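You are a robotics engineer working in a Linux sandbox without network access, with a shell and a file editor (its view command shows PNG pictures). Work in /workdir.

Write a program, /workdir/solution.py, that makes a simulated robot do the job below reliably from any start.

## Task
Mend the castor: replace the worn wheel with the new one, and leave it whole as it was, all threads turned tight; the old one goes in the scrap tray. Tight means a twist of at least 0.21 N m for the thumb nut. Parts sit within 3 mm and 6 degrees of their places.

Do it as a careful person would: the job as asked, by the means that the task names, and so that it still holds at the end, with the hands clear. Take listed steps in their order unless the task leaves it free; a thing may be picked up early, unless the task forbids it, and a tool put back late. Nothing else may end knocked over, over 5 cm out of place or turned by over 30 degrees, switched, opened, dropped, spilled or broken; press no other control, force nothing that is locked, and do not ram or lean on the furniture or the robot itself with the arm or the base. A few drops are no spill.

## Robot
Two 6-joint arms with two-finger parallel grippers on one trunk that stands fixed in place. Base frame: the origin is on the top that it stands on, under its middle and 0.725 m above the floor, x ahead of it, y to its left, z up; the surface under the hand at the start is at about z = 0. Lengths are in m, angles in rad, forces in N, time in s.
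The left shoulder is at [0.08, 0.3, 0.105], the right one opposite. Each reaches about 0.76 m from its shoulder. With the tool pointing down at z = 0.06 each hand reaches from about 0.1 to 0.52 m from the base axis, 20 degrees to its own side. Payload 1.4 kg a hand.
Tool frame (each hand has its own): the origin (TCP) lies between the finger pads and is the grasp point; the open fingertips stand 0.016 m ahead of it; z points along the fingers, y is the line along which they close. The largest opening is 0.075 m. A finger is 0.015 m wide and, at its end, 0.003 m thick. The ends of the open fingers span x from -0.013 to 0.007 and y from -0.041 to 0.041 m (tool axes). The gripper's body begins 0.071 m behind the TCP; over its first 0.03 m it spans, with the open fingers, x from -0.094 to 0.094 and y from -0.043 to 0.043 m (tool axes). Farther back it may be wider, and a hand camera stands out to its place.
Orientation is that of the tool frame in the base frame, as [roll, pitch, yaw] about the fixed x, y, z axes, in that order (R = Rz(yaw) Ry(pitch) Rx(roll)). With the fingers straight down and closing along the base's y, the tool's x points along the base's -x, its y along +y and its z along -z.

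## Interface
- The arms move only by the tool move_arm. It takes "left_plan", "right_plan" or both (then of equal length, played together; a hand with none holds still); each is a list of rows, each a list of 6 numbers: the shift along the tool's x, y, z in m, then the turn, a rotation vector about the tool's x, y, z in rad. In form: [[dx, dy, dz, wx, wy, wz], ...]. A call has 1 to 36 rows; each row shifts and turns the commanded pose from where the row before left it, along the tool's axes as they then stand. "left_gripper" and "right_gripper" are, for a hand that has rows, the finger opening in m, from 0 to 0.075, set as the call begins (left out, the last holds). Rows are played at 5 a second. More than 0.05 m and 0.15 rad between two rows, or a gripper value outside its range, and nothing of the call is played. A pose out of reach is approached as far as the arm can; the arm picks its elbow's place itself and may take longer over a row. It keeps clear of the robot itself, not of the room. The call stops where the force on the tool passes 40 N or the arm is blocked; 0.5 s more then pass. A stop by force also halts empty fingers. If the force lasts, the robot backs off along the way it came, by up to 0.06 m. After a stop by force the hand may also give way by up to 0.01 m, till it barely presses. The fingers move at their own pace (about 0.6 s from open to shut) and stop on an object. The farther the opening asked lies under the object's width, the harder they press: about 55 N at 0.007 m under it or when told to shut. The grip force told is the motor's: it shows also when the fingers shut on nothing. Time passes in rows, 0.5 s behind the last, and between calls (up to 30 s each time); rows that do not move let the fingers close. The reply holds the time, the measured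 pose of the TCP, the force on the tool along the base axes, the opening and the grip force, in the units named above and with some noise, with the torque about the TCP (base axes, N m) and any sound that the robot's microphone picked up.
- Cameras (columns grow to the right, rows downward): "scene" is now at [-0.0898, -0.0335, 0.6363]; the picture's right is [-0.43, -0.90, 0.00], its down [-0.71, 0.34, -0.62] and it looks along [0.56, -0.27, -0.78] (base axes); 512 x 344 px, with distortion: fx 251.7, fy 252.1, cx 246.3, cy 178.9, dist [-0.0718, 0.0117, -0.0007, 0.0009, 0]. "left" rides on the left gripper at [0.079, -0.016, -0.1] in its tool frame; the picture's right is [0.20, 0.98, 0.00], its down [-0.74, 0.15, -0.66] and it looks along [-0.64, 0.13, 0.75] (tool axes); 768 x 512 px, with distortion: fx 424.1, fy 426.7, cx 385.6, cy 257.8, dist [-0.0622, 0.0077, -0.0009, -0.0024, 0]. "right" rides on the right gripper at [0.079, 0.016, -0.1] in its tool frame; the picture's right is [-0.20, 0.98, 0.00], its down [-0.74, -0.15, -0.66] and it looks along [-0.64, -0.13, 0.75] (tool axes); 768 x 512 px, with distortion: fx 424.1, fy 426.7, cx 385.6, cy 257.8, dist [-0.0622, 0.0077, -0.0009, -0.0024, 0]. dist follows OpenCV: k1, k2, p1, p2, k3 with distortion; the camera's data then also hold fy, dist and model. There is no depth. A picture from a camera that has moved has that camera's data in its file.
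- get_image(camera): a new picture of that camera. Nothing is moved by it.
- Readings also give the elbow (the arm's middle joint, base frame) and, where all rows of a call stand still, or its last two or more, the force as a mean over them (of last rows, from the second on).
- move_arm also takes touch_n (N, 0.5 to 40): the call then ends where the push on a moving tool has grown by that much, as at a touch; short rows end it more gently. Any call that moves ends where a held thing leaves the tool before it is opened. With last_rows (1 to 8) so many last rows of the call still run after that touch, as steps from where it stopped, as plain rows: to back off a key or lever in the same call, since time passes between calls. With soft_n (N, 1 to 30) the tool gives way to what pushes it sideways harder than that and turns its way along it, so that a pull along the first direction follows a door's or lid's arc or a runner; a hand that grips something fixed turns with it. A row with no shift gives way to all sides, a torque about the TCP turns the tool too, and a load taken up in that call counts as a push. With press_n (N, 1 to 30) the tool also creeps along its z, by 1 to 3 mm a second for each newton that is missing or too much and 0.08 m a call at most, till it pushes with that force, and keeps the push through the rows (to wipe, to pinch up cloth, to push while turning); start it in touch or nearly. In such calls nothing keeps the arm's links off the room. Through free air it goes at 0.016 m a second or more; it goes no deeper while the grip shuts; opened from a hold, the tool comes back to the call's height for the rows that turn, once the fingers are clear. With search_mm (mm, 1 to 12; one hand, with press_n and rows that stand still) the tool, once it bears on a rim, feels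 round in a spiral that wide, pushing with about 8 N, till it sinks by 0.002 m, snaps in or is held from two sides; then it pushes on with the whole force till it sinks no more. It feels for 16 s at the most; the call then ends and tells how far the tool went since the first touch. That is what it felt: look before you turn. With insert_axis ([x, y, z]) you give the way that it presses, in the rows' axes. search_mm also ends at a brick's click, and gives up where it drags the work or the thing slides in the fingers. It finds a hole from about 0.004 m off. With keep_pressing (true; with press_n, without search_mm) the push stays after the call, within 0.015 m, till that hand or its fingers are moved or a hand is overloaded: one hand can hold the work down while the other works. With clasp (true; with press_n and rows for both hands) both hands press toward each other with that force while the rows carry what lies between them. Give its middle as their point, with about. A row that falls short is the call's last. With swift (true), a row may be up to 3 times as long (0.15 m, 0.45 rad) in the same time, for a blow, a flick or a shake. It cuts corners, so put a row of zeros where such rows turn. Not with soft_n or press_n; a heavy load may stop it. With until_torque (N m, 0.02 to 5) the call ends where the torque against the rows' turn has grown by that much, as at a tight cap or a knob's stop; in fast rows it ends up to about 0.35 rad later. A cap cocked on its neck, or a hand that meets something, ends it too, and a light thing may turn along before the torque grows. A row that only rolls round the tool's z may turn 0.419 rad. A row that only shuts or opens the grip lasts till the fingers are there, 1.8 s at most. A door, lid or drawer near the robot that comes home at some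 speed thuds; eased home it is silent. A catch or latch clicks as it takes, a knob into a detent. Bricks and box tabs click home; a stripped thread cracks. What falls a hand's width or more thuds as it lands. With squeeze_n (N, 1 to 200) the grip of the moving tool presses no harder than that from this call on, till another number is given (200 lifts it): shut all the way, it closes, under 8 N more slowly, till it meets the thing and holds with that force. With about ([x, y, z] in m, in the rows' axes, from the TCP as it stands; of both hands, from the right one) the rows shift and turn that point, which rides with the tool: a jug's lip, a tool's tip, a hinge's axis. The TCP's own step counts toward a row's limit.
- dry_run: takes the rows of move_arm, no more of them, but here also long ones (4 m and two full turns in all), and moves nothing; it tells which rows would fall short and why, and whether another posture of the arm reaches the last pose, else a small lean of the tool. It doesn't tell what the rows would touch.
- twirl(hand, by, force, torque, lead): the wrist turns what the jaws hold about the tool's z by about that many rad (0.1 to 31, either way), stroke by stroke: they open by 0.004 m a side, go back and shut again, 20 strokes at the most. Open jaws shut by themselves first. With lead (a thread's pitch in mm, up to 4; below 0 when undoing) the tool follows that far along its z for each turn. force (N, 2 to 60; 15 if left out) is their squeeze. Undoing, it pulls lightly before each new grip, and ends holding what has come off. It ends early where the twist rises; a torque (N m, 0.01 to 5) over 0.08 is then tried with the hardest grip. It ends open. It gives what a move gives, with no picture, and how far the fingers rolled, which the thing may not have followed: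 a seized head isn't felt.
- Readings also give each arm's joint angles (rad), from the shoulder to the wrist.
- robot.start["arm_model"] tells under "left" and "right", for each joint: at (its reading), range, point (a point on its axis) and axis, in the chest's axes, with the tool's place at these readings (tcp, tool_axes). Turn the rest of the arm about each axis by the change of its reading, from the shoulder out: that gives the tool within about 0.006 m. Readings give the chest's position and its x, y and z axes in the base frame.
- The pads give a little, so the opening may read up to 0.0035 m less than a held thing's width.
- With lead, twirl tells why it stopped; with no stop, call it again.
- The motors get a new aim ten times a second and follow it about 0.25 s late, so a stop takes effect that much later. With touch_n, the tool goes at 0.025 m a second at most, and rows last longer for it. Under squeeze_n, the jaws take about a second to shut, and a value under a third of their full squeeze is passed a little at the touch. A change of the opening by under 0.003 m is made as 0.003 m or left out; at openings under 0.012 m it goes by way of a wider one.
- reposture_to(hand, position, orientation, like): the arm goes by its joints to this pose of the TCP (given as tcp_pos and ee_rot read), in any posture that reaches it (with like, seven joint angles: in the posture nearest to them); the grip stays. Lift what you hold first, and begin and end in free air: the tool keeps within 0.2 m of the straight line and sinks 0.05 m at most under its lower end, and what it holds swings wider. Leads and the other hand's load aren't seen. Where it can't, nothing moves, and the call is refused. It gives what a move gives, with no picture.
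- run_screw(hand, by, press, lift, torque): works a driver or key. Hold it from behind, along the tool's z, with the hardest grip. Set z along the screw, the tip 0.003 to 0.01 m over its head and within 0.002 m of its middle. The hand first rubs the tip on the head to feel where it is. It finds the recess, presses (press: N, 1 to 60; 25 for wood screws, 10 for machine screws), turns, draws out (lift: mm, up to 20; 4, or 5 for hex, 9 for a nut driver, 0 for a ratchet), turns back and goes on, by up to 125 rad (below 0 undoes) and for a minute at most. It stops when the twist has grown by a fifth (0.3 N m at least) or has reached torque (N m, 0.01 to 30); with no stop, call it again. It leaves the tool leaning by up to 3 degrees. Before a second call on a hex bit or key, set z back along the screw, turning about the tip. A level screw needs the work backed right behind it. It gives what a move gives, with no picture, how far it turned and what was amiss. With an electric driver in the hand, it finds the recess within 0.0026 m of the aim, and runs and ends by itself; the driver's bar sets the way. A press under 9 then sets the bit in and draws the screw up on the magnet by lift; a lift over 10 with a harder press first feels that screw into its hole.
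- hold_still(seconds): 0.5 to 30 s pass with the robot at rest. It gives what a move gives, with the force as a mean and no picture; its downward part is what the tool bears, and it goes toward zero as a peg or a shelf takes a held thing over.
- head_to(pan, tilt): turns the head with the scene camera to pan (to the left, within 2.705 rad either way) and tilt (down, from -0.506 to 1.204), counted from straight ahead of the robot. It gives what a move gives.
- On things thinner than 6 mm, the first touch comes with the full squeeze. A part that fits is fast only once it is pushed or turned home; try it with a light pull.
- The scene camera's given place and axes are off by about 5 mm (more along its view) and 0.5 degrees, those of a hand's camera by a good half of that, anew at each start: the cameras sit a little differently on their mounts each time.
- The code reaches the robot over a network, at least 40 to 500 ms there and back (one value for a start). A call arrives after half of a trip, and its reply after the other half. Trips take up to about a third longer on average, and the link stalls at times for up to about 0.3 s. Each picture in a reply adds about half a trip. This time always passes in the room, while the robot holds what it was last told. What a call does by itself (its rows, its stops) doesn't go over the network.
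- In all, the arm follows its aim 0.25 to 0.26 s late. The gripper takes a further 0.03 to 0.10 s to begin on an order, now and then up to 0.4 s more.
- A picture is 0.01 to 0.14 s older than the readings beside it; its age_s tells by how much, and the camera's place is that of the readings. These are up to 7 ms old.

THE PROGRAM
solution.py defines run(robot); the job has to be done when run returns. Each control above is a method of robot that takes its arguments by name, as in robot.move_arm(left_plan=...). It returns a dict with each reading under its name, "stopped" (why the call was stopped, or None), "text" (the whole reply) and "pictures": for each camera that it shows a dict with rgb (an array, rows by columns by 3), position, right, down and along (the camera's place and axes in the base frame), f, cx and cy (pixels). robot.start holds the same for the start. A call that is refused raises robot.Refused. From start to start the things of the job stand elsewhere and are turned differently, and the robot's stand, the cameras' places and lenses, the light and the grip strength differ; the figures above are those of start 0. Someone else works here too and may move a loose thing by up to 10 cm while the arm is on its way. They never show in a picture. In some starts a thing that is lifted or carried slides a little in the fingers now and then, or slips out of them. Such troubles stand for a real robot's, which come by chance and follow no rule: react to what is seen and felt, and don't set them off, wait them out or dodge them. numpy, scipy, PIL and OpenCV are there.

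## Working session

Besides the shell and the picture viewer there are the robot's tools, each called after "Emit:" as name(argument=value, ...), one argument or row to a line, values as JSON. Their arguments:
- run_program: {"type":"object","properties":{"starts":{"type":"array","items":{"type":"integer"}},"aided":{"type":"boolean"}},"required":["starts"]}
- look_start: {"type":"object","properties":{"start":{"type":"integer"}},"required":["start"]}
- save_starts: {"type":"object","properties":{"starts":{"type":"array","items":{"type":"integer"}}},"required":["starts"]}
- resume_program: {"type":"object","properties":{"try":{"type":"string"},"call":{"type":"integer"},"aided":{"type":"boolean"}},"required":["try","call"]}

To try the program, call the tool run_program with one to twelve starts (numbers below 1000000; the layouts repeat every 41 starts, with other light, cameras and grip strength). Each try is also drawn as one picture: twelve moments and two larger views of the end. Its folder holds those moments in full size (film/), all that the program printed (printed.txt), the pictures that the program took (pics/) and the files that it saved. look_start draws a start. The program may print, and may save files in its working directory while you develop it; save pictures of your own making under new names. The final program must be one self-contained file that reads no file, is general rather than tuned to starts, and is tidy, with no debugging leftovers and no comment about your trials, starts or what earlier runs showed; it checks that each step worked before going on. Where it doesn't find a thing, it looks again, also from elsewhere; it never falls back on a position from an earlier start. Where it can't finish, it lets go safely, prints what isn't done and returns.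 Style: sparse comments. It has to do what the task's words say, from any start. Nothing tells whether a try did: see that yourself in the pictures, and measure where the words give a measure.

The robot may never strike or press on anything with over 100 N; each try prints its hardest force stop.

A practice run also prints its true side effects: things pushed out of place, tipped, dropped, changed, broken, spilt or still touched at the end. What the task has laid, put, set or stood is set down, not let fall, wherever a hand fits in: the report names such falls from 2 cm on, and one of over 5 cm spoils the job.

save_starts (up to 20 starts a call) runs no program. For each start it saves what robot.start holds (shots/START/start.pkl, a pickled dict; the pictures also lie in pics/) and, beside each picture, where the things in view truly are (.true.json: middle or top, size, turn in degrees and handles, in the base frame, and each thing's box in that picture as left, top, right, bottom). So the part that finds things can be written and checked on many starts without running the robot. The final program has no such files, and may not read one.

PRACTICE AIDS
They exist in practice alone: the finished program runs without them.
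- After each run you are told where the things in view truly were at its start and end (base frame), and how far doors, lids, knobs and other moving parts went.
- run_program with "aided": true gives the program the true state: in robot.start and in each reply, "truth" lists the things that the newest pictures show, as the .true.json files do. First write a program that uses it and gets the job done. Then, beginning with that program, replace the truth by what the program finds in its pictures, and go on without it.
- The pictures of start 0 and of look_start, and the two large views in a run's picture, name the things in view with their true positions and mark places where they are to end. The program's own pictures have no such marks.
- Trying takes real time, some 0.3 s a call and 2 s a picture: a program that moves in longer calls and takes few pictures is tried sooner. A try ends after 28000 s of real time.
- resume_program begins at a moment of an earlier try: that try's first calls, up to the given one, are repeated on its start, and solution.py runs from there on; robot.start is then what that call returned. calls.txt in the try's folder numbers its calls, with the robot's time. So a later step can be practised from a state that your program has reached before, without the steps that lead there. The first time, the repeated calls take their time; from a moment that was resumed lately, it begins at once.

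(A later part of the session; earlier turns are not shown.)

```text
truly, at the end (base frame, m): new wheel middle [0.302, -0.117, 0.059], turned 158.0 degrees; white spacer middle [0.302, -0.117, 0.087], turned -92.0 degrees; side plate middle [0.302, -0.162, 0.099], turned -90.0 degrees; thumb nut middle [0.301, -0.205, 0.111], turned 148.0 degrees; thumb nut middle [0.302, -0.117, 0.111], turned 21.0 degrees; yellow axle cap middle [0.302, -0.117, 0.126], turned -86.0 degrees; worn wheel middle [0.312, -0.451, 0.035], turned -157.0 degrees; scrap tray top [0.311, -0.451, 0.013], turned -90.0 degrees; scrap tray middle [0.311, -0.451, 0.023], turned -90.0 degrees; castor fork in its holder middle [0.301, -0.18, 0.068], turned -90.0 degrees; repair board middle [0.321, -0.116, 0.005], turned -90.0 degrees; yut throwing stick middle [0.43, 0.582, 0.046], turned -90.0 degrees; yut throwing stick middle [0.43, 0.614, 0.046], turned -90.0 degrees; game tray middle [0.43, 0.63, 0.05], turned -180.0 degrees; yut throwing stick middle [0.43, 0.646, 0.046], turned -90.0 degrees; yut throwing stick middle [0.43, 0.678, 0.046], turned -90.0 degrees
truly, parts that move: ginger sweet carton back flap turns from 0 (shut) to 108 (open) degrees: 106 at the start, 106 to 106 on the way, 106 at the end
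ew by the amount asked; the commanded pose is now the measured one []
   ! stopped in row 6 (right hand): the torque grew by the amount asked; the commanded pose is now the measured one []
  lift None -> [  1.6   0.8 146.4] F [-3.3 -2.6 -2.7]
L124 r t1491 sc 0.71/509 inn [0.2 0.3 0.4] 0.2 tcp [  1.8   1.1 146.8]
  proud axle nut 0.1 0.83/55
     truth thumb nut [  0. -88. 111.] 148.0 0
     truth thumb nut [  1.   0. 111.] 21.0 0
STEP 11 fit cap t1491 real 1358 cpu 117
SAVED s11 1490.6
PLAN cap right lean 6.0 at [-145.1  -18.8   -1. ] yaw 60.0
L125 r t1498 sc 0.74/63 inn [0.6 1.6 1.1] 0.4 tcp [-143.4  -20.6   43.2]
  loc   cap 0.92/42 at [-146.5  -13.7   -1. ] tilt [-0.7  0. ] hd 121.9
L126 r t1501 sc 0.77/46 inn [ 1.  -0.3 -0.1] 0.2 tcp [-144.   -16.6   23.5]
  loc   cap 0.85/39 at [-146.6  -13.6   -1.4] tilt [-0.7  0. ] hd 121.9
L127 r t1504 sc 0.84/45 inn [0.3 0.5 0.3] 0.1 tcp [-144.9  -15.1   17.1]
  loc   cap 0.88/40 at [-146.7  -13.4   -0.6] tilt [-0.3  0. ] hd 121.9
  picked gap 17.1 off [-0.7 -0.7 17.8]
L128 r t1507 sc 0.85/47 inn [ 0.  -0.6 -0.5] 0.2 tcp [-146.2  -16.5   16.5] | cap 0.93/22 off [-0.7 -0.3 17.6] at [-147.1  -14.2   -1. ] tilt [-0.5  0. ]
  lift None -> [-146.1  -14.6   18.6] F [-0.4  0.1 -2.2]
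L129 r t1516 sc 0.70/469 inn [ 0.  -0.1  0.8] 0.3 tcp [ -2.   -1.6 160.8] | cap 0.90/21 off [-0.5 -0.3 17.7] at [ -0.1  -0.4 143.3] tilt [0. 0.]
  lower True -> [ -0.5  -0.3 131.8] F [-0.5  0.  -1.2]
L130 r t1523 sc 0.69/455 inn [-0.2  0.1 -0.1] 0.1 tcp [ -2.6  -1.3 149.2] | cap 0.87/21 off [-0.5 -0.3 17.8] at [ -0.7  -0.1 131.6] tilt [0.6 0.4]
  lower True -> [  0.6  -0.2 123.4] F [1.5 1.5 2.2]
  lower True -> [  0.3  -0.5 118.5] F [3.5 2.6 2.4]
  lower False -> [  0.3  -0.2 117.8] F [3.1 2.2 9.5]
   ! None ['heard: snap']
  lift None -> [ -2.6  -0.7 157.8] F [-2.5 -1.3 -1.6]
L131 r t1542 sc 0.72/505 inn [0.  0.4 0.5] 0.2 tcp [ -2.6  -0.3 158.3]
  proud cap 0.3 0.96/44
     truth yellow axle cap [  1.   0. 126.] -86.0 0
STEP 12 check worn wheel t1542 real 1399 cpu 121
SAVED s12 1541.6
L132 r t1547 sc 0.98/64 inn [0.1 0.2 0. ] 0.1 tcp [ -23.5 -315.8  178.9]
  loc   worn wheel 0.82/457 at [   9.3 -334.9   12.2] tilt [0.3 0.3] hd -30.7
L133 r t1550 sc 0.98/64 inn [0.3 0.1 0.1] 0.1 tcp [ -23.3 -315.5  179.4]
  loc   scrap tray 0.89/96 at [  12.5 -336.5    2.9] tilt [-0.1  0. ] hd 90.1
     truth new wheel [ 1.  0. 59.] 158.0 0
     truth worn wheel [  11. -334.   35.] -157.0 0
The castor has its new wheel, and the worn one is in the scrap tray.

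start 75: the program ran to its end; ended at 1148 s after 721 calls; force stops 0; side effects: none; picture: runs/029_start75/film.png
truly, at the start (base frame, m): new wheel middle [0.252, 0.369, 0.031], turned -132.0 degrees; side plate middle [0.25, -0.109, 0.099], turned -90.0 degrees; thumb nut middle [0.25, -0.153, 0.111], turned -90.0 degrees; thumb nut middle [0.25, -0.065, 0.111], turned -90.0 degrees; yellow axle cap middle [0.25, -0.065, 0.126], turned -90.0 degrees; worn wheel middle [0.25, -0.065, 0.059], turned -90.0 degrees; scrap tray top [0.26, -0.4, 0.013], turned -90.0 degrees; scrap tray middle [0.26, -0.4, 0.023], turned -90.0 degrees; castor fork in its holder middle [0.25, -0.128, 0.068], turned -90.0 degrees; castor leaflet middle [0.531, -0.096, 0.133], turned -86.0 degrees; repair board middle [0.27, -0.065, 0.005], turned -90.0 degrees; yut throwing stick middle [0.38, 0.632, 0.046], turned -90.0 degrees; yut throwing stick middle [0.38, 0.664, 0.046], turned -90.0 degrees; game tray middle [0.38, 0.68, 0.05], turned -180.0 degrees; yut throwing stick middle [0.38, 0.696, 0.046], turned -90.0 degrees; yut throwing stick middle [0.38, 0.728, 0.046], turned -90.0 degrees
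truly, at the end (base frame, m): new wheel middle [0.25, -0.065, 0.059], turned 84.0 degrees; white spacer middle [0.25, -0.065, 0.087], turned -71.0 degrees; side plate middle [0.25, -0.11, 0.099], turned -90.0 degrees; thumb nut middle [0.25, -0.153, 0.111], turned 23.0 degrees; thumb nut middle [0.25, -0.065, 0.111], turned 40.0 degrees; yellow axle cap middle [0.25, -0.065, 0.126], turned -93.0 degrees; worn wheel middle [0.257, -0.4, 0.035], turned -169.0 degrees; scrap tray top [0.26, -0.4, 0.013], turned -90.0 degrees; scrap tray middle [0.26, -0.4, 0.023], turned -90.0 degrees; castor fork in its holder middle [0.25, -0.128, 0.068], turned -90.0 degrees; repair board middle [0.27, -0.065, 0.005], turned -90.0 degrees; yut throwing stick middle [0.38, 0.632, 0.046], turned -90.0 degrees; yut throwing stick middle [0.38, 0.664, 0.046], turned -90.0 degrees; game tray middle [0.38, 0.68, 0.05], turned -180.0 degrees; castor leaflet middle [0.531, -0.096, 0.133], turned -86.0 degrees; yut throwing stick middle [0.38, 0.696, 0.046], turned -90.0 degrees
truly, parts that move: ginger sweet carton back flap turns from 0 (shut) to 108 (open) degrees: 106 at the start, 106 to 106 on the way, 106 at the end
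ow 14 (right hand): the torque grew by the amount asked; the commanded pose is now the measured one []
   ! stopped in row 6 (right hand): the torque grew by the amount asked; the commanded pose is now the measured one []
  lift None -> [  0.1   0.7 146.3] F [-2.1 -3.2 -1.7]
L86 r t1094 sc 0.76/505 inn [ 1.  -0.3  0.2] 0.1 tcp [  1.1   0.4 146.5]
  proud axle nut 0.1 0.83/55
     truth thumb nut [  0. -88. 111.] 23.0 0
     truth thumb nut [  0.   0. 111.] 40.0 0
STEP 11 fit cap t1094 real 989 cpu 82
SAVED s11 1094.3
PLAN cap right lean 3.0 at [-55.3  99.9  10. ] yaw 0.0
L87 r t1099 sc 0.90/154 inn [-0.2 -0.7 -0.6] 0.2 tcp [-56.5  97.9  53.4]
  loc   cap 0.89/41 at [-55.2  99.9  10.4] tilt [0.4 0.1] hd 68.9
L88 r t1102 sc 0.87/123 inn [ 0.5 -0.4  0. ] 0.1 tcp [-55.5  99.   35.1]
  loc   cap 0.78/36 at [-55.3 100.2  10.4] tilt [-0.3  0.3] hd 68.8
L89 r t1104 sc 0.84/101 inn [ 0.9 -0.7  0. ] 0.2 tcp [-55.2  98.7  27.4]
  loc   cap 0.75/34 at [-55.5 100.1  10.8] tilt [-0.7  0.2] hd 66.7
  picked gap 17.0 off [-0.6  0.2 16.4]
L90 r t1107 sc 0.84/98 inn [-0.8  0.5 -0.2] 0.2 tcp [-56.7  99.3  26.9] | cap 0.94/22 off [-0.7 -0.1 16.2] at [-56.  100.7  10.8] tilt [-0.2 -0.1]
  lift None -> [-55.9 101.   28.8] F [ 0.   0.4 -1.9]
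L91 r t1114 sc 0.76/452 inn [ 0.6 -0.1 -0.2] 0.3 tcp [  0.4  -1.2 158.9] | cap 0.86/20 off [-0.8 -0.1 16.3] at [  1.6  -0.1 142.7] tilt [0.2 0.7]
  lower True -> [ -0.4   0.  131.9] F [1.9 2.8 1.7]
L92 r t1120 sc 0.76/450 inn [ 0.1 -0.2  0.1] 0.1 tcp [ -1.5  -1.5 148.2] | cap 0.86/20 off [-0.9  0.1 16.3] at [ -0.4  -0.1 132. ] tilt [-0.1  0.1]
  lower True -> [  0.    0.  123.6] F [2.7 2.9 1.7]
  lower True -> [  0.    0.4 119.3] F [3.1 3.3 1.2]
  lower False -> [  0.5   0.1 117.9] F [ 0.6 -0.4  8.8]
   ! None ['heard: snap']
  lift None -> [  0.7  -1.7 159.5] F [-1.7 -2.1 -2.7]
L93 r t1136 sc 0.77/490 inn [-0.5  0.8  0.4] 0.1 tcp [  0.1  -0.9 159.9]
  proud cap 0.0 0.89/41
     truth yellow axle cap [  0.   0. 126.] -93.0 0
STEP 12 check worn wheel t1136 real 1027 cpu 86
SAVED s12 1136.5
L94 r t1142 sc 0.98/65 inn [0.2 0.  0.2] 0.3 tcp [ -19.8 -320.4  179.6]
  loc   worn wheel 0.85/484 at [   4.7 -334.4   11.3] tilt [0.8 0.7] hd -21.9
L95 r t1144 sc 0.98/65 inn [0.9 0.6 0.3] 0.3 tcp [ -18.6 -321.1  179.7]
  loc   scrap tray 0.95/102 at [   7.8 -334.4    3.5] tilt [0.8 0.8] hd 89.7
     truth new wheel [ 0.  0. 59.] 84.0 0
     truth worn wheel [   7. -335.   35.] -169.0 0
The castor has its new wheel, and the worn one is in the scrap tray.

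start 78: the program ran to its end; ended at 1165 s after 775 calls; force stops 0; side effects: none; picture: runs/029_start78/film.png
truly, at the start (base frame, m): new wheel middle [0.253, 0.375, 0.031], turned -107.0 degrees; side plate middle [0.3, -0.009, 0.099], turned -90.0 degrees; thumb nut middle [0.3, -0.053, 0.111], turned -90.0 degrees; thumb nut middle [0.3, 0.035, 0.111], turned -90.0 degrees; yellow axle cap middle [0.3, 0.035, 0.126], turned -90.0 degrees; worn wheel middle [0.3, 0.035, 0.059], turned -90.0 degrees; scrap tray top [0.31, -0.3, 0.013], turned -90.0 degrees; scrap tray middle [0.31, -0.3, 0.023], turned -90.0 degrees; castor fork in its holder middle [0.3, -0.028, 0.068], turned -90.0 degrees; repair board middle [0.32, 0.035, 0.005], turned -90.0 degrees; ginger sweet carton back flap middle [0.365, -0.595, 0.215], turned to 106.0 degrees (shut 0.0, open 108.0); castor leaflet middle [0.622, -0.005, 0.133], turned -92.0 degrees; ginger sweet carton middle [0.365, -0.73, 0.125], turned 0.0 degrees; yut throwing stick middle [0.43, 0.732, 0.046], turned -90.0 degrees
truly, at the end (base frame, m): new wheel middle [0.3, 0.035, 0.059], turned 127.0 degrees; side plate middle [0.3, -0.009, 0.099], turned -90.0 degrees; thumb nut middle [0.3, -0.053, 0.111], turned 16.0 degrees; thumb nut middle [0.3, 0.035, 0.111], turned 111.0 degrees; yellow axle cap middle [0.3, 0.035, 0.126], turned -80.0 degrees; worn wheel middle [0.308, -0.304, 0.035], turned -145.0 degrees; scrap tray top [0.31, -0.3, 0.013], turned -90.0 degrees; scrap tray middle [0.31, -0.3, 0.023], turned -90.0 degrees; ginger sweet carton back flap middle [0.365, -0.595, 0.215], turned to 106.0 degrees (shut 0.0, open 108.0); castor fork in its holder middle [0.3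, -0.027, 0.068], turned -90.0 degrees; repair board middle [0.32, 0.035, 0.005], turned -90.0 degrees; ginger sweet carton left flap middle [0.274, -0.73, 0.216], turned to 100.0 degrees (shut 0.0, open 108.0); ginger sweet bag middle [0.364, -0.732, 0.132], turned 0.0 degrees; ginger sweet carton middle [0.365, -0.73, 0.125], turned 0.0 degrees; ginger sweet carton right flap middle [0.454, -0.73, 0.216], turned to 98.0 degrees (shut 0.0, open 108.0)
truly, parts that move: ginger sweet carton back flap turns from 0 (shut) to 108 (open) degrees: 106 at the start, 106 to 106 on the way, 106 at the end; ginger sweet carton right flap turns from 0 (shut) to 108 (open) degrees: 98 at the start, 98 to 98 on the way, 98 at the end; ginger sweet carton left flap turns from 0 (shut) to 108 (open) degrees: 100 at the start, 100 to 100 on the way, 100 at the end
 -0.2  0.2] 0.1 tcp [ -0.4   1.1 145.2] | cap 0.70/18 off [ 1.7 -0.1 13.1] at [  0.4   0.3 132.1] tilt [ 0.  -0.4]
  lower True -> [ -0.5   0.2 123.7] F [ 2.3 -2.9  1.2]
  lower True -> [  0.4   0.3 121.4] F [ 0.5 -1.4  4.3]
  lower False -> [  0.4   0.3 120.9] F [ 0.4 -2.  11.5]
  lift None -> [ -0.7  -0.4 160.9] F [-1.8  3.1 -2.8]
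L93 l t1115 sc 0.67/517 inn [0.  0.7 0. ] 0.1 tcp [ -0.7   0.3 160.9]
  proud cap 1.6 0.81/38
Trying again: the cap is not in its place.
RECOVER cap
SAVED r94 1115.2
     truth yellow axle cap [  0.  -1. 127.] -81.0 0
  lift None -> [ -1.6   0.7 190.6] F [-3.2  3.7 -2.8]
L94 l t1119 sc 0.66/581 inn [ 0.  -0.5 -0.1] 0.1 tcp [ -7.3   6.2 180.1]
  proud cap 1.9 0.84/39
     truth yellow axle cap [  0.  -1. 127.] -81.0 0
PARK [-55.6 100.2   8.6] yaw 60.0
PLAN cap left lean 9.0 at [  0.    0.  120.9] yaw 0.0
L95 l t1121 sc 0.70/587 inn [-0.6 -0.6 -0.3] 0.2 tcp [ -3.5   1.8 163.4]
L96 l t1123 sc 0.70/548 inn [-0.2 -0.2 -0.2] 0.1 tcp [ -2.2   1.2 143.2]
  picked gap 16.9 off [ 1.5  0.5 18.4]
L97 l t1127 sc 0.70/533 inn [0.5 0.6 0.1] 0.2 tcp [ -0.9   1.3 139.5] | cap 0.85/20 off [ 1.5  0.  18.5] at [  0.1   0.2 121. ] tilt [-0.2  0.1]
  lift None -> [ -0.2  -0.3 139.4] F [-2.6  3.5 -3.1]
L98 l t1130 sc 0.70/560 inn [ 0.5  0.7 -0.2] 0.2 tcp [ -0.9   1.3 160.3] | cap 0.70/16 off [ 1.5  0.1 18.5] at [  0.3   0.1 141.8] tilt [0. 0.]
  lower True -> [ -0.2   0.2 131.9] F [ 1.8 -1.7  2.1]
L99 l t1135 sc 0.69/540 inn [ 0.  -0.5 -0.1] 0.1 tcp [ -1.3   0.7 150.3] | cap 0.76/18 off [ 1.4  0.  18.5] at [ -0.2  -0.4 131.8] tilt [ 0.1 -0.2]
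  lower True -> [ -0.2   0.2 123.5] F [ 4.4 -4.   2.1]
  lower True -> [  0.    0.5 120.7] F [ 2.4 -3.1  5.4]
  lower False -> [ -0.1   0.4 120. ] F [ 2.2 -2.8  9.4]
   ! None ['heard: snap']
  lift None -> [ -0.6   0.7 163.4] F [-2.5  3.4 -2.9]
L100 l t1152 sc 0.69/561 inn [-0.1  0.3  0. ] 0.2 tcp [ -0.7   1.  163.4]
  proud cap 0.1 0.81/38
     truth yellow axle cap [  0.  -1. 126.] -80.0 0
STEP 12 check worn wheel t1152 real 1079 cpu 96
SAVED s12 1152.3
L101 r t1158 sc 0.52/74 inn [0.4 0.2 1. ] 0.5 tcp [ -26.6 -340.1  179.6]
  loc   worn wheel 0.81/461 at [   5.6 -339.7    7.5] tilt [0.7 1.4] hd 3.9
L102 r t1161 sc 0.53/75 inn [ 0.4 -1.4 -0.1] 0.3 tcp [ -23.8 -339.9  179.2]
  loc   scrap tray 0.94/90 at [   7.  -334.9    0.5] tilt [0.7 1.7] hd 89.9
     truth new wheel [ 0. -1. 59.] 127.0 0
     truth worn wheel [   8. -340.   35.] -145.0 0
The castor has its new wheel, and the worn one is in the scrap tray.
```

```bash
cd /workdir; for d in runs/029_*; do echo "== $d"; grep -nE "^(Trying|Stopped|RECOVER|Traceback)|NOT FOUND|GRIP|slipped|  search" $d/printed.txt | cut -c1-110 | head -30; done
```

```text
== runs/029_start43
1:  search   new wheel 0.74/421 at [-37.5 154.8   9. ] tilt [0.4 0.2] hd 90.5
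2:  search   scrap tray 0.78/113 at [   9.  -330.3    9.6] tilt [-0.9 -2. ] hd 90.6
== runs/029_start45
1:  search   new wheel 0.81/426 at [-35.  386.5   8.2] tilt [-0.5  0.1] hd 87.6
2:  search   scrap tray 0.89/135 at [   6.7 -332.7   13.8] tilt [-1.3  0.4] hd 89.8
223:  loc   axle nut NOT FOUND
224:  search   axle nut 0.79/84 at [ 25.8 156.5   8.6] tilt [-0.2  0.2] hd 90.0
== runs/029_start46
1:  search   new wheel 0.55/265 at [  2.  436.3   9.4] tilt [-0.2 -1.2] hd 92.1
2:  search   scrap tray 0.78/118 at [  14.2 -338.8    4.6] tilt [-6.  -1.1] hd 91.4
191:Trying again: the side plate is not in its place.
192:RECOVER side plate
== runs/029_start48
1:  search   new wheel 0.65/314 at [-59.4 299.    9.4] tilt [3.3 4.8] hd 86.7
2:  search   scrap tray 0.96/143 at [   6.6 -335.2   12.7] tilt [-0.9  1. ] hd 89.9
== runs/029_start51
1:  search   new wheel 0.76/428 at [-79.  216.6   8.5] tilt [0.5 0.3] hd 90.1
2:  search   scrap tray 0.87/130 at [  11.  -334.    12.3] tilt [-0.6  0.9] hd 90.5
== runs/029_start55
1:  search   new wheel 0.53/263 at [-53.6 413.8   8.6] tilt [1.9 1.1] hd 91.8
2:  search   scrap tray 0.87/130 at [  11.4 -333.4    9. ] tilt [-1.6 -1.8] hd 91.7
== runs/029_start58
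1:  search   new wheel 0.74/365 at [  4.4 438.1   8.6] tilt [0.4 0.8] hd 89.9
2:  search   scrap tray 0.89/131 at [  11.9 -334.4    7.7] tilt [-1.1 -1.4] hd 91.5
== runs/029_start59
1:  search   new wheel 0.72/317 at [-69.9 473.8   0.5] tilt [ 0.4 12.9] hd 91.6
2:  search   scrap tray 0.88/130 at [  12.4 -333.5    9.8] tilt [-1.2 -1.6] hd -178.7
294:  loc   cap NOT FOUND
295:  search   cap 0.89/19 at [-135.8   16.6   -1.2] tilt [0.1 0.1] hd 89.9
== runs/029_start62
1:  search   new wheel 0.63/360 at [-97.9 299.7   2.1] tilt [-14.3  -1. ] hd 90.8
2:  search   scrap tray 0.95/141 at [  13.2 -333.3    6. ] tilt [-1. -2.] hd 91.7
== runs/029_start72
1:  search   new wheel 0.80/364 at [-15.8 472.8   1. ] tilt [ 0.  13.8] hd 91.8
2:  search   scrap tray 0.76/112 at [   9.6 -333.1    9.4] tilt [-1.4 -1.4] hd 91.2
171:Trying again: the new wheel does not go on.
172:RECOVER new wheel
187:  loc   new wheel NOT FOUND
188:  search   new wheel 0.87/259 at [  9.1 310.1   9.7] tilt [0.3 0. ] hd 89.9
249:Trying again: the new wheel does not go on.
250:RECOVER new wheel
== runs/029_start75
1:  search   new wheel 0.75/383 at [  1.6 434.6   8.3] tilt [0.2 0.9] hd 88.0
2:  search   scrap tray 0.89/133 at [  12.3 -332.2    8.1] tilt [-1.3 -1.7] hd 91.3
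152:  loc   spacer NOT FOUND
153:  search   spacer 0.92/43 at [ 93.6 194.4  11.1] tilt [ 0.3 -0.3] hd 90.0
== runs/029_start78
1:  search   new wheel 0.71/352 at [-46.1 340.    8.2] tilt [0.7 1.1] hd 88.5
2:  search   scrap tray 0.93/137 at [  12.3 -333.6    7.5] tilt [-1.6 -2.1] hd 91.0
222:  loc   axle nut NOT FOUND
223:  search   axle nut NOT FOUND
225:  loc   axle nut NOT FOUND
226:  search   axle nut 0.69/79 at [-2.9 81.7  9.8] tilt [-0.2 -0.1] hd 90.0
280:Trying again: the cap is not in its place.
281:RECOVER cap
```

```bash
cd /workdir && sed -n 170,215p runs/029_start46/printed.txt | cut -c1-190; echo; sed -n 258,280p runs/029_start78/printed.txt | cut -c1-190
```

```text
SAVED s8 680.1
PLAN side plate left lean 9.0 at [-145.1  -18.2   -3.8] yaw -30.1
L59 l t687 sc 0.82/129 inn [ 0.2  0.4 -1.2] 0.3 tcp [-144.6  -14.2   33.9]
  loc   side plate 0.74/88 at [-144.7  -18.2   -4.3] tilt [0.7 0.1] hd -95.7
L60 l t690 sc 0.80/91 inn [0.2 0.1 0.4] 0.1 tcp [-144.1  -14.5   20.1]
  loc   side plate 0.73/84 at [-144.4  -14.4   -1.3] tilt [0.1 0.7] hd -95.7
L61 l t692 sc 0.78/84 inn [-0.2  0.1  0.3] 0.1 tcp [-144.2  -12.3   17.3]
  loc   side plate 0.72/81 at [-144.4  -14.2   -0.7] tilt [0.3 0.6] hd -95.7
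  picked gap 33.1 off [ 1.3  0.2 17.9]
L62 l t695 sc 0.80/92 inn [0.  0.1 0.2] 0.1 tcp [-144.4  -12.3   17.3] | side plate 0.67/62 off [ 1.2 -0.1 17.7] at [-144.7  -14.2   -0.3] tilt [0.3 0.5]
  lift None -> [-144.5  -14.2   18.5] F [-0.6 -0.8 -2. ]
L63 l t702 sc 0.80/254 inn [ 0.  -0.7 -0.7] 0.1 tcp [  2.4 -42.  159.1] | side plate 0.69/63 off [ 1.3  0.1 17.3] at [  2.7 -43.4 141.8] tilt [ 0.  -0.6]
  lower True -> [  4.3 -44.  132.1] F [ 1.6 -1.7  1.3]
L64 l t708 sc 0.82/254 inn [0.3 0.  1. ] 0.2 tcp [  4.4 -42.5 150.4] | side plate 0.70/63 off [ 1.3  0.1 17.4] at [  4.7 -44.1 133.1] tilt [-0.1 -0.2]
  lower True -> [  3.8 -44.2 123. ] F [ 2.6 -4.4  0.4]
  lower True -> [  4.2 -43.5 110.1] F [ 3.9 -3.5  1.9]
  lower True -> [  3.8 -44.   98.2] F [ 2.4 -1.9  0.2]
  lower False -> [  3.4 -44.5  92.8] F [ 1.2 -1.8  8.5]
  lift None -> [  2.6 -43.2 130.4] F [-2.   3.2 -1.5]
L65 l t730 sc 0.72/391 inn [ 0.2  0.5 -0.3] 0.1 tcp [  2.8 -42.7 130.1]
  proud side plate -2.3 0.79/75
Trying again: the side plate is not in its place.
RECOVER side plate
SAVED r66 729.9
     truth side plate [ -1. -43.  99.] -90.0 0
  lift None -> [  2.3 -43.6 160.2] F [-3.2  4.4 -2. ]
L66 l t737 sc 0.60/460 inn [-0.9 -1.4  0.8] 0.3 tcp [ -4.2 -39.9 179.7]
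  proud side plate -0.5 0.73/75
     truth side plate [ -1. -43.  99.] -90.0 0
     truth side plate [ -1. -43.  99.] -90.0 0
STEP 9 fit rear nut t737 real 730 cpu 72
SAVED s9 736.6
PLAN rear nut right lean 9.0 at [-136.1 -136.2   -1.5] yaw 0.0
L67 r t746 sc 0.65/74 inn [-0.3 -1.6 -1.5] 0.4 tcp [-137.5 -140.6   41.1]
  loc   rear nut 0.73/81 at [-135.6 -136.6   -1.5] tilt [-0.2  0.3] hd 65.5
L68 r t749 sc 0.66/52 inn [0.9 0.2 1.2] 0.1 tcp [-136.7 -138.9   24.2]
  loc   rear nut 0.73/79 at [-135.4 -136.2    0.5] tilt [0.  0.3] hd 65.4
L69 r t751 sc 0.72/52 inn [ 0.5 -0.1  0.5] 0.0 tcp [-136.3 -138.4   19.3]
  loc   rear nut 0.69/75 at [-135.4 -136.5    1.2] tilt [0.2 0.4] hd 65.4
  picked gap 29.0 off [ 0.2  0.6 17.7]
L70 r t754 sc 0.71/52 inn [ 0.2 -0.2  0.2] 0.1 tcp [-135.7 -139.2   18.9] | rear nut 0.71/59 off [ 0.   0.  17.6] at [-134.6 -136.9    1.5] tilt [0.1 0.5]
  lift None -> [-135.  -135.9   19.5] F [ 0.7  0.1 -2.1]
L71 r t761 sc 0.67/418 inn [ 2.1 -0.4 -1.3] 0.6 tcp [  8.8 -91.1 148.9] | rear nut 0.60/50 off [ 0.   0.1 17.6] at [ 10.6 -89.2 131.4] tilt [0.1 0.5]
  lower True -> [  8.3 -87.3 121.2] F [3.5 2.4 0.5]
L72 r t765 sc 0.66/386 inn [ 0.2 -0.1 -0.3] 0.1 tcp [  6.9 -89.4 138.3] | rear nut 0.65/55 off [ 0.1  0.  17.6] at [  8.5 -87.5 120.9] tilt [0.3 0.5]
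  lower True -> [  7.9 -87.4 113.7] F [1.1 1.7 0.2]

     truth thumb nut [  0.  -1. 111.] 110.0 0
STEP 11 fit cap t1064 real 1000 cpu 89
SAVED s11 1064.1
PLAN cap left lean 9.0 at [-55.6  99.7   7.2] yaw 60.0
L87 l t1070 sc 0.77/141 inn [ 0.1 -0.6  1.2] 0.3 tcp [-59.1  98.9  53.7]
  loc   cap 0.93/43 at [-55.8  99.1   9.5] tilt [-0.2  0.1] hd 18.1
L88 l t1072 sc 0.79/90 inn [-0.4 -0.4  0.9] 0.1 tcp [-58.6  97.9  35.9]
  loc   cap 0.82/38 at [-56.6  98.5  10.4] tilt [-0.6  0.1] hd 18.5
L89 l t1075 sc 0.80/70 inn [0.1 0.1 0.3] 0.1 tcp [-58.2  98.1  27.7]
  loc   cap 0.78/35 at [-57.2  98.1  10.5] tilt [-0.6 -0.5] hd 14.5
  picked gap 18.6 off [ 2.1 -0.5 16.5]
L90 l t1077 sc 0.72/62 inn [-0.1  0.4 -0.3] 0.1 tcp [-58.1  98.7  26.8] | cap 0.72/19 off [ 2.   0.  13.2] at [-57.9  98.8  13.4] tilt [2.7 1. ]
  lift None -> [-57.3  99.1  31.1] F [ 0.4  0.  -2.2]
L91 l t1085 sc 0.68/534 inn [ 0.7  0.5 -0.9] 0.4 tcp [  0.7   2.1 155.6] | cap 0.64/17 off [ 1.8 -0.1 13.1] at [  1.4   1.3 142.4] tilt [ 0.  -0.4]
  lower True -> [  0.2   0.4 131.9] F [ 1.2 -1.5  1.8]
L92 l t1089 sc 0.70/534 inn [ 0.1 -0.2  0.2] 0.1 tcp [ -0.4   1.1 145.2] | cap 0.70/18 off [ 1.7 -0.1 13.1] at [  0.4   0.3 132.1] tilt [ 0.  -0.4]
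  lower True -> [ -0.5   0.2 123.7] F [ 2.3 -2.9  1.2]
  lower True -> [  0.4   0.3 121.4] F [ 0.5 -1.4  4.3]
  lower False -> [  0.4   0.3 120.9] F [ 0.4 -2.  11.5]
  lift None -> [ -0.7  -0.4 160.9] F [-1.8  3.1 -2.8]
L93 l t1115 sc 0.67/517 inn [0.  0.7 0. ] 0.1 tcp [ -0.7   0.3 160.9]
  proud cap 1.6 0.81/38
Trying again: the cap is not in its place.
```

```bash
cd /workdir && sed -n 112,290p runs/029_start72/printed.txt | cut -c1-190
```

```text
  lift None -> [  10.3 -334.9   83.5] F [-0.1  0.2 -1.3]
L42 r t552 sc 0.91/47 inn [0.6 1.  0.2] 0.1 tcp [  10.9 -333.9   83.7]
  loc   worn wheel 0.86/357 at [  11.8 -335.    13. ] tilt [0.2 0.2] hd -30.8
     truth new wheel [-20. 473.  28.] -105.0 14
     truth worn wheel [  12. -335.   35.] -157.0 0
STEP 6 fit new wheel t552 real 552 cpu 47
SAVED s6 552.2
PLAN new wheel left lean 27.0 at [-26.9 468.3   2.8] yaw -0.7
L43 l t562 sc 0.15/4 inn [0. 0. 0.] 0.0 tcp [-32.  479.7  75. ]
  loc   new wheel 0.84/330 at [-26.3 466.5   3.2] tilt [ 1.1 13. ] hd 85.5
L44 l t565 sc 0.16/5 inn [0. 0. 0.] 0.0 tcp [-30.7 476.4  57.1]
  loc   new wheel 0.82/308 at [-25.3 465.5   2.6] tilt [ 1.2 13. ] hd 81.0
L45 l t568 sc 0.16/4 inn [0. 0. 0.] 0.0 tcp [-30.2 475.1  51.5]
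  loc   new wheel 0.81/296 at [-25.6 465.8   2.7] tilt [ 1.1 13. ] hd 84.1
  picked gap 34.0 off [16.8  0.2 46.1]
L46 l t571 sc 0.12/2 inn [0. 0. 0.] 0.0 tcp [-30.  475.4  50.6] | new wheel 0.84/299 off [15.7  0.3 47.3] at [-24.2 466.1   2. ] tilt [ 1.4 13.1]
  lift None -> [-26.2 466.8  19.9] F [-1.6 -1.8 -3.1]
L47 l t582 sc 0.79/59 inn [ 0.3  0.5 -0.6] 0.2 tcp [ -6.6   8.6 187. ] | new wheel 0.83/295 off [15.7  0.2 47.4] at [ -3.7   3.  137.4] tilt [ 1. -1.]
  lower True -> [ -0.8   1.3 127. ] F [ 3.  -5.3  0.9]
L48 l t586 sc 0.73/61 inn [ 0.   0.  -0.2] 0.1 tcp [ -3.7   6.8 176.3] | new wheel 0.84/298 off [15.7  0.2 47.3] at [ -0.8   1.3 126.8] tilt [ 1.  -1.1]
  lower True -> [ -0.5   1.6 119.4] F [ 4.5 -5.3  1.7]
  lower True -> [-0.6  1.1 94.5] F [ 2.9 -5.6  2.3]
  lower False -> [-0.6  1.1 93. ] F [ 1.3 -1.7  8. ]
  lift None -> [-1.3  1.3 97.1] F [ 1.2 -1.8 -2.3]
L49 l t600 sc 0.78/81 inn [ 1.   0.5 -0.4] 0.1 tcp [ -3.5   7.6 146.1] | new wheel 0.83/295 off [15.7  0.1 47.4] at [-0.3  1.7 96.6] tilt [ 0.7 -0.6]
  lower False -> [-1.1  1.  92.2] F [1.2 0.1 9.8]
  lift None -> [-1.   1.2 97.8] F [-1.7  5.  -5. ]
L50 l t606 sc 0.78/78 inn [ 0.6  0.4 -0.1] 0.1 tcp [ -3.7   7.7 147.1] | new wheel 0.84/300 off [15.7  0.2 47.4] at [-0.4  1.6 97.7] tilt [ 0.5 -0.3]
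  lower False -> [-0.6  0.3 91.6] F [-4.6  7.9  7. ]
  lift None -> [-0.7  0.8 96.3] F [ 4.4 -5.7  0.4]
L51 l t615 sc 0.78/77 inn [ 0.2  0.4 -0.3] 0.1 tcp [ -3.7   6.8 145.5] | new wheel 0.85/299 off [16.1  0.  47.2] at [-0.9  1.5 96. ] tilt [ 1.3 -1.3]
  lower False -> [-0.3  1.6 92.1] F [ 1.1 -0.3  9.8]
  lift None -> [-0.1  1.9 97.1] F [-0.7  2.2 -4.7]
L52 l t621 sc 0.79/78 inn [-0.6 -0.3  0.2] 0.1 tcp [ -4.2   8.  146.6] | new wheel 0.84/297 off [16.1  0.  47.2] at [-0.7  1.7 97.3] tilt [ 0.4 -0.1]
  lower False -> [-1.5  0.8 91.3] F [-0.4  1.9 14.6]
  lift None -> [-0.8  1.3 96. ] F [-3.2  2.4 -5. ]
L53 l t631 sc 0.78/82 inn [-0.4  0.1 -0.1] 0.1 tcp [ -4.8   7.3 145.3] | new wheel 0.84/297 off [16.2 -0.1 47.1] at [-1.4  1.5 95.9] tilt [ 0.6 -0.8]
  lower False -> [-0.1  1.7 91.6] F [ 0.1  0.5 10.5]
  lift None -> [-0.8  1.8 96.4] F [-2.   2.1 -5.4]
L54 l t638 sc 0.79/82 inn [-0.7 -0.2 -0.2] 0.1 tcp [ -4.9   7.5 145.7] | new wheel 0.83/292 off [16.3  0.  47. ] at [-1.5  1.7 96.3] tilt [ 0.6 -0.8]
  lower False -> [-1.   1.5 91.5] F [-0.1 -0.5 12.4]
  lift None -> [-1.1  1.4 97.5] F [-3.2  4.5 -5.5]
L55 l t646 sc 0.76/75 inn [0.  0.  0.3] 0.0 tcp [ -4.9   7.9 147. ] | new wheel 0.85/299 off [16.4 -0.1 47.1] at [-1.1  1.4 97.8] tilt [ 0.2 -0.1]
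  lower False -> [ 0.9 -1.5 91.4] F [-2.3  1.9 12.1]
  lift None -> [-0.1 -0.8 96. ] F [-1.3  2.2 -4.6]
L56 l t656 sc 0.78/84 inn [ 0.2  0.4 -0.3] 0.1 tcp [ -3.5   5.6 145. ] | new wheel 0.85/289 off [18.2 -0.6 46.1] at [-1.4  1.1 95.7] tilt [ 2.7 -2.9]
  lower True -> [ 0.8  1.2 91.5] F [-1.2 -0.4 10.2]
  lower False -> [-0.7 -0.8 90.4] F [-1.8  3.4 16.6]
  lift None -> [-0.2 -0.5 95.2] F [-2.6  3.7 -5.3]
L57 l t667 sc 0.72/65 inn [-0.1 -0.2  0.4] 0.1 tcp [ -4.9   6.9 144.3] | new wheel 0.84/279 off [19.3 -0.9 45.3] at [-1.2  0.3 95.6] tilt [ 1.1 -0.5]
  lower False -> [-2.  -0.8 91.8] F [-0.4  2.  12.9]
  lift None -> [-1.3 -0.1 97. ] F [-1.8  3.8 -5.1]
L58 l t676 sc 0.71/62 inn [0.2 0.1 0.1] 0.0 tcp [ -5.8   7.2 145.6] | new wheel 0.84/278 off [19.5 -0.9 45.2] at [-1.2  0.2 97. ] tilt [ 0.1 -0.1]
  lower False -> [ 1.4 -0.1 91.9] F [-2.   1.1 12.1]
  lift None -> [ 1.5 -0.4 97.1] F [ 0.   0.6 -3.7]
L59 l t684 sc 0.71/64 inn [-1.  -0.3 -0.5] 0.1 tcp [ -3.5   6.3 145.2] | new wheel 0.84/265 off [20.7 -1.3 44.3] at [-0.7  0.6 96.7] tilt [ 2.2 -1.8]
  lower True -> [-0.8 -0.7 92.2] F [ 2.  -2.9  6.8]
  lower False -> [ 0.3 -2.8 90.7] F [-3.   4.  15.2]
  lift None -> [ 0.7 -2.3 95.2] F [-0.9  1.6 -4.5]
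Trying again: the new wheel does not go on.
RECOVER new wheel
SAVED r60 696.6
     truth new wheel [  0.   1. 119.] -176.0 3
     truth worn wheel [  12. -336.   35.] -157.0 0
  lift None -> [  0.1   1.  135.8] F [-2.7  5.9 -5.1]
PARK [-19.7 220.    8.6] yaw 0.0
L60 l t705 sc 0.67/240 inn [2.1 1.4 2.1] 0.5 tcp [-27.9 229.5  73.5] | new wheel 0.66/202 off [22.2 -1.1 43.2] at [-23.1 225.8  25.3] tilt [ 2.9 -2.3]
  lower False -> [-20.5 220.3   7.3] F [-3.2  1.8 10.6]
  lift None -> [-27.3 225.4  78.4] F [ 1.1  0.1 -0.7]
L61 l t718 sc 0.68/289 inn [-1.1  0.6  1.2] 0.3 tcp [-28.4 226.   79.6]
  loc   new wheel 0.85/330 at [-23.2 221.7   9.3] tilt [ 0.1 -0.1] hd -38.2
     truth new wheel [-22. 220.  31.] -157.0 0
     truth worn wheel [  11. -336.   35.] -157.0 0
PLAN new wheel right lean 12.0 at [-23.2 221.7   9.3] yaw 0.0
L62 r t731 sc 0.98/56 inn [ 0.2 -1.5 -1.6] 0.4 tcp [-24.4 218.4  79.3]
  loc   new wheel NOT FOUND
  search   new wheel 0.87/259 at [  9.1 310.1   9.7] tilt [0.3 0. ] hd 89.9
  lift None -> [-24.  218.8 102.6] F [-2.8 -6.3 -2.3]
PLAN new wheel left lean 27.0 at [  9.1 310.1   9.7] yaw 0.0
L63 l t747 sc 0.93/53 inn [ 0.3 -2.3  0.8] 0.5 tcp [  4.6 308.6  82.9]
  loc   new wheel 0.86/334 at [  7.6 310.6   8.6] tilt [ 0.1 -0.2] hd 86.0
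L64 l t750 sc 0.78/41 inn [ 0.5 -0.2  0.4] 0.1 tcp [  2.3 311.8  64.1]
  loc   new wheel 0.83/313 at [  8.1 310.1   8.2] tilt [ 0.1 -0.2] hd 88.1
L65 l t753 sc 0.81/40 inn [0.3 0.1 0.2] 0.1 tcp [  2.7 311.6  57.4]
  loc   new wheel 0.86/311 at [  7.9 309.5   8.6] tilt [1.  0.7] hd 85.1
  picked gap 35.5 off [17.3 -1.8 45.8]
L66 l t756 sc 0.97/40 inn [ 0.3 -0.1  0.2] 0.1 tcp [  3.8 312.8  57.5] | new wheel 0.86/310 off [16.8 -0.4 46.7] at [  9.5 310.4   8.3] tilt [0.1 0.5]
  lift None -> [  5.6 311.7  25.1] F [-0.7 -0.3 -3.8]
L67 l t766 sc 0.68/55 inn [-2.2 -0.9 -0.6] 0.2 tcp [ -8.4   7.4 184.7] | new wheel 0.84/304 off [16.8 -0.5 46.7] at [ -5.9   2.9 135.4] tilt [ 0.8 -0.8]
  lower True -> [ -1.3   0.8 129.6] F [-2.4  4.7 -4.5]
L68 l t769 sc 0.66/54 inn [ 1.1  0.4 -0.2] 0.2 tcp [ -2.8   5.7 178.8] | new wheel 0.85/306 off [16.8 -0.5 46.7] at [ -0.2   1.1 129.4] tilt [ 0.8 -0.6]
  lower False -> [  0.1   0.7 127.3] F [ 0.7 -2.9  7.3]
  lift None -> [ -1.5   2.6 131.7] F [-2.3  3.9 -3.8]
L69 l t773 sc 0.68/56 inn [ 0.3 -0.1  0. ] 0.1 tcp [ -3.7   6.8 181.1] | new wheel 0.84/305 off [16.8 -0.5 46.7] at [ -1.1   2.4 131.7] tilt [ 0.9 -0.8]
  lower True -> [ -1.8   1.6 126.8] F [-3.7  4.5  5.4]
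  lower False -> [ -1.4   1.6 125.8] F [-1.4  1.7 15.5]
  lift None -> [ -2.5   3.  130.3] F [-3.   3.9 -5.1]
L70 l t782 sc 0.70/57 inn [ 0.5  0.1 -0.2] 0.1 tcp [ -4.6   7.4 179.5] | new wheel 0.85/308 off [16.8 -0.5 46.7] at [ -2.1   3.1 130.2] tilt [ 0.8 -0.9]
  lower True -> [ -1.7   1.4 126.5] F [-2.7  4.3  7.2]
  lower False -> [ -0.2   2.  124.7] F [-3.5  4.6 20.1]
  lift None -> [ -1.    4.2 129.1] F [-2.5  3.4 -4.2]
L71 l t793 sc 0.70/57 inn [-0.9 -0.5 -0.3] 0.1 tcp [ -4.5   8.1 178.1] | new wheel 0.85/306 off [16.9 -0.5 46.6] at [ -2.    3.7 128.8] tilt [ 0.9 -0.8]
  lower True -> [ -1.2   2.8 126.7] F [-4.3  6.5  2.2]
  lower False -> [ -1.4   2.3 124.7] F [-1.7  3.7 18.5]
  lift None -> [ -2.5   3.6 130.7] F [-4.3  6.  -6.2]
L72 l t802 sc 0.68/56 inn [0.3 0.  0. ] 0.0 tcp [ -4.9   8.2 180.1] | new wheel 0.84/304 off [16.9 -0.5 46.6] at [ -2.3   3.5 130.7] tilt [ 0.8 -0.5]
  lower True -> [ -2.1   1.5 126.9] F [ 0.5 -1.1  9.3]
  lower False -> [ -1.4   1.4 124.7] F [-1.6  4.  18.1]
  lift None -> [ -1.9   2.9 130.1] F [-4.5  7.  -6.8]
L73 l t813 sc 0.68/55 inn [-0.5 -0.3 -0.1] 0.1 tcp [ -4.9   7.4 179.4] | new wheel 0.85/306 off [16.9 -0.5 46.6] at [ -2.4   2.6 130.1] tilt [ 0.8 -0.4]
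  lower True -> [ -1.4   2.  126.4] F [-5.2  6.1  2.8]
  lower False -> [ -1.3   1.6 125.3] F [-1.1  1.9 15.7]
  lift None -> [ -2.7   3.1 130.3] F [-3.2  4.7 -4.8]
L74 l t822 sc 0.71/57 inn [-0.5 -0.3 -0.2] 0.0 tcp [ -5.4   7.3 179.4] | new wheel 0.84/304 off [16.9 -0.5 46.6] at [ -3.3   2.8 130.1] tilt [ 1.3 -0.7]
  lower True -> [ -2.8   3.3 126.3] F [-1.  -0.6  8.9]
  lower False -> [ -2.6   3.1 125.5] F [-1.2  0.9 14.4]
  lift None -> [ -4.1   4.4 130.8] F [-1.7  0.  -3.1]
L75 l t831 sc 0.71/56 inn [ 0.5  0.2 -0.1] 0.1 tcp [ -5.7   8.8 180.1] | new wheel 0.84/302 off [16.9 -0.4 46.6] at [ -3.6   4.6 130.8] tilt [ 1.4 -1.1]
  lower True -> [ -1.1   0.7 125.9] F [-5.9  9.1  3.1]
  lower False -> [ -0.8   0.9 125.7] F [ 0.2 -0.6 12.5]
  lift None -> [ -2.3   3.7 129.5] F [ 5.1 -8.   1. ]
L76 l t839 sc 0.73/59 inn [-0.9 -0.3 -0.6] 0.1 tcp [ -5.2   7.2 178.3] | new wheel 0.85/306 off [16.9 -0.5 46.6] at [ -3.3   3.4 128.9] tilt [ 1.6 -1.5]
  lower True -> [ -2.    3.6 126.2] F [ 0.1 -1.3  8.6]
  lower False -> [ -1.9   3.5 125.2] F [-1.3 -0.2 14.5]
  lift None -> [ -3.5   4.  128.7] F [ 4.5 -5.8  1.5]
L77 l t847 sc 0.72/58 inn [ 0.2  0.  -0.1] 0.1 tcp [ -5.3   8.8 177.9] | new wheel 0.85/305 off [16.9 -0.4 46.6] at [ -3.3   4.1 128.5] tilt [ 1.4 -0.5]
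  lower True -> [ -4.9   3.1 126.1] F [-3.7  8.4  2.2]
  lower False -> [ -3.5   3.3 124.8] F [-2.   2.1 16.5]
  lift None -> [ -4.3   4.8 130.2] F [-2.   4.  -5.2]
L78 l t854 sc 0.71/57 inn [0.4 0.  0.2] 0.1 tcp [ -6.4   9.  179.8] | new wheel 0.85/307 off [17.  -0.5 46.6] at [ -3.9   4.8 130.4] tilt [ 0.9 -1. ]
  lower True -> [ -0.4   2.3 126.3] F [-5.4  6.5  3.5]
  lower False -> [ -0.5   2.1 125.2] F [-1.2  1.9 15. ]
  lift None -> [ -1.3   3.8 131. ] F [-4.   6.  -5.9]
L79 l t864 sc 0.71/57 inn [-1.6 -0.9  0. ] 0.2 tcp [ -4.8   7.  180.4] | new wheel 0.85/306 off [17.  -0.5 46.6] at [ -2.9   2.9 131. ] tilt [ 1.6 -1.1]
  lower True -> [ -3.3   2.4 126.2] F [-1.9  3.   5.8]
  lower False -> [ -3.2   2.5 125.3] F [-1.4  1.  15.6]
  lift None -> [ -4.8   3.4 130. ] F [-3.2  4.8 -5. ]
Trying again: the new wheel does not go on.
RECOVER new wheel
SAVED r80 872.6
     truth new wheel [  0.   8. 154.] 166.0 2
     truth worn wheel [  11. -334.   35.] -157.0 0
PARK [-19.7 220.    8.6] yaw 0.0
L80 l t878 sc 0.69/201 inn [3.2 2.1 0.7] 0.7 tcp [-23.2 228.1  75. ] | new wheel 0.86/310 off [17.  -0.4 46.5] at [-18.6 225.1  25.7] tilt [-0.1 -0.9]
  lower False -> [-20.5 220.7   7.2] F [ 0.   2.2 12.1]
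  lift None -> [-24.4 223.4  78.9] F [ 0.8  0.7 -1.4]
L81 l t892 sc 0.70/225 inn [0.1 0.5 0.1] 0.2 tcp [-24.3 223.8  79. ]
  loc   new wheel 0.84/324 at [-20.3 221.8   9. ] tilt [-0.1  0. ] hd -37.9
     truth new wheel [-21. 222.  31.] -176.0 0
     truth worn wheel [  11. -334.   35.] -157.0 0
PLAN new wheel right lean 12.0 at [-20.3 221.8   9. ] yaw 0.0
L82 r t905 sc 0.98/57 inn [-0.2  0.4  0.3] 0.1 tcp [-21.3 220.1  81.8]
  loc   new wheel 0.85/352 at [-21.  219.8  10.4] tilt [0.1 0. ] hd -40.9
L83 r t908 sc 0.97/41 inn [-0.2 -0.5 -0.6] 0.2 tcp [-22.4 216.1  62.8]
  loc   new wheel 0.84/345 at [-20.7 219.8   9.9] tilt [0.1 0. ] hd -37.5
L84 r t911 sc 0.97/40 inn [-0.1 -0.2 -0.2] 0.1 tcp [-21.2 217.4  57.6]
  loc   new wheel 0.83/331 at [-21.  219.9  10.3] tilt [0.1 0. ] hd -40.1
  picked gap 34.2 off [ 7.5  0.4 46.7]
L85 r t914 sc 0.97/42 inn [ 0.  -0.2 -0.1] 0.1 tcp [-21.6 217.1  57.4] | new wheel 0.84/329 off [ 6.8  0.1 47.2] at [-20.2 220.2   9.8] tilt [ 0.3 -0.6]
  lift None -> [-20.3 219.9  27.8] F [-4.3 -6.9 -4. ]
L86 r t922 sc 0.89/90 inn [-1.2  3.2 -0.5] 0.1 tcp [ -3.3   1.4 189.2] | new wheel 0.83/322 off [ 6.8  0.1 47.2] at [ -0.8   2.7 141.7] tilt [0.  0.4]
  lower True -> [ -0.6  -0.7 130.4] F [ 1.6  1.8 -0.6]
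L87 r t929 sc 0.83/93 inn [ 0.  -0.2  0.1] 0.1 tcp [ -3.   -2.3 178.1] | new wheel 0.83/324 off [ 6.8  0.1 47.2] at [ -0.5  -1.  130.5] tilt [-0.1  0.4]
  lower True -> [ -0.4  -0.2 122.4] F [ 2.8  2.  -0.6]
  lower True -> [ 0.1 -0.2 97.4] F [2.4 2.7 0.3]
  lower False -> [-0.7 -1.2 91.9] F [ 1.5  1.2 11.7]
  lift None -> [ 0.  -0.8 97.4] F [-2.3 -0.9 -3.8]
L88 r t948 sc 0.83/110 inn [-0.1 -0.3  0.7] 0.1 tcp [ -2.8  -2.5 145.7] | new wheel 0.83/324 off [ 6.8  0.1 47.2] at [-0.1 -1.1 98.1] tilt [-0.3  0.3]
  lower True -> [ 0.5 -0.6 84.1] F [ 2.2  1.5 -0.2]
  lower True -> [-0.2  0.1 42.1] F [ 0.1  0.6 -1. ]
  lower False -> [-0.4  0.  35.9] F [ 1.5  1.4 13.7]
  lift None -> [ -1.5  -0.8 106.5] F [-1.3 -0.9 -1.9]
L89 r t974 sc 0.80/437 inn [-0.1  0.   0.2] 0.2 tcp [ -1.6  -0.8 106.7]
  proud new wheel 0.0 0.85/317
     truth new wheel [ 0. -1. 59.] 158.0 0
     truth worn wheel [  11. -334.   35.] -157.0 0
STEP 7 fit spacer t974 real 948 cpu 90
SAVED s7 974.5
PLAN spacer right lean 6.0 at [ 18.2 119.1   7.4] yaw -30.0
```

```bash
cd /workdir && python3 dev/w.py 29_78 4 2.2 280,150,480,350 0 89 90 92 98 && cp pics/m.png pics/m1.png && python3 dev/w.py 29_78 4 2.2 280,150,480,350 1 89 90 92 98 && python3 -c "
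import cv2,numpy as np
cv2.imwrite('pics/m.png',np.vstack([cv2.imread('pics/m1.png'),cv2.imread('pics/m.png')]))"; grep -h "picked gap" runs/029_*/printed.txt | awk '{print $3}' | sort -n | uniq -c | tr '\n' ';'; awk '$2>1074 && $2<1116' runs/029_start78/calls.txt | awk '{printf "%s:%s ",$1,$2}'
```

```text
      2 16.8;      2 16.9;      4 17.0;      8 17.1;      7 17.2;      1 17.3;      1 18.6;      2 19.9;      1 20.3;      5 20.7;      2 20.8;      2 20.9;      7 21.0;      4 21.1;      1 21.7;      1 27.1;      2 27.2;      7 27.3;      8 27.4;      2 28.6;      7 28.7;      4 28.8;      8 28.9;      9 29.0;     11 33.0;      8 33.1;      3 33.2;      3 33.3;      1 33.6;      2 33.9;      1 34.0;      2 34.2;      3 34.3;      1 34.4;      1 34.6;      2 34.7;      2 34.9;      2 35.0;      1 35.2;      3 35.3;      3 35.4;      1 35.5;683:1074.8 684:1074.9 685:1077.3 686:1077.4 687:1079.5 688:1081.3 689:1083.8 690:1084.6 691:1084.7 692:1086.0 693:1086.9 694:1087.7 695:1088.5 696:1089.3 697:1089.4 698:1090.9 699:1091.7 700:1092.5 701:1093.3 702:1094.2 703:1095.0 704:1096.3 705:1097.2 706:1098.0 707:1098.8 708:1099.7 709:1100.5 710:1101.3 711:1102.1 712:1102.9 713:1103.8 714:1104.6 715:1105.4 716:1106.2 717:1107.0 718:1107.8 719:1108.7 720:1109.5 721:1110.3 722:1111.1 723:1113.0 724:1115.2 725:1115.3 
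```

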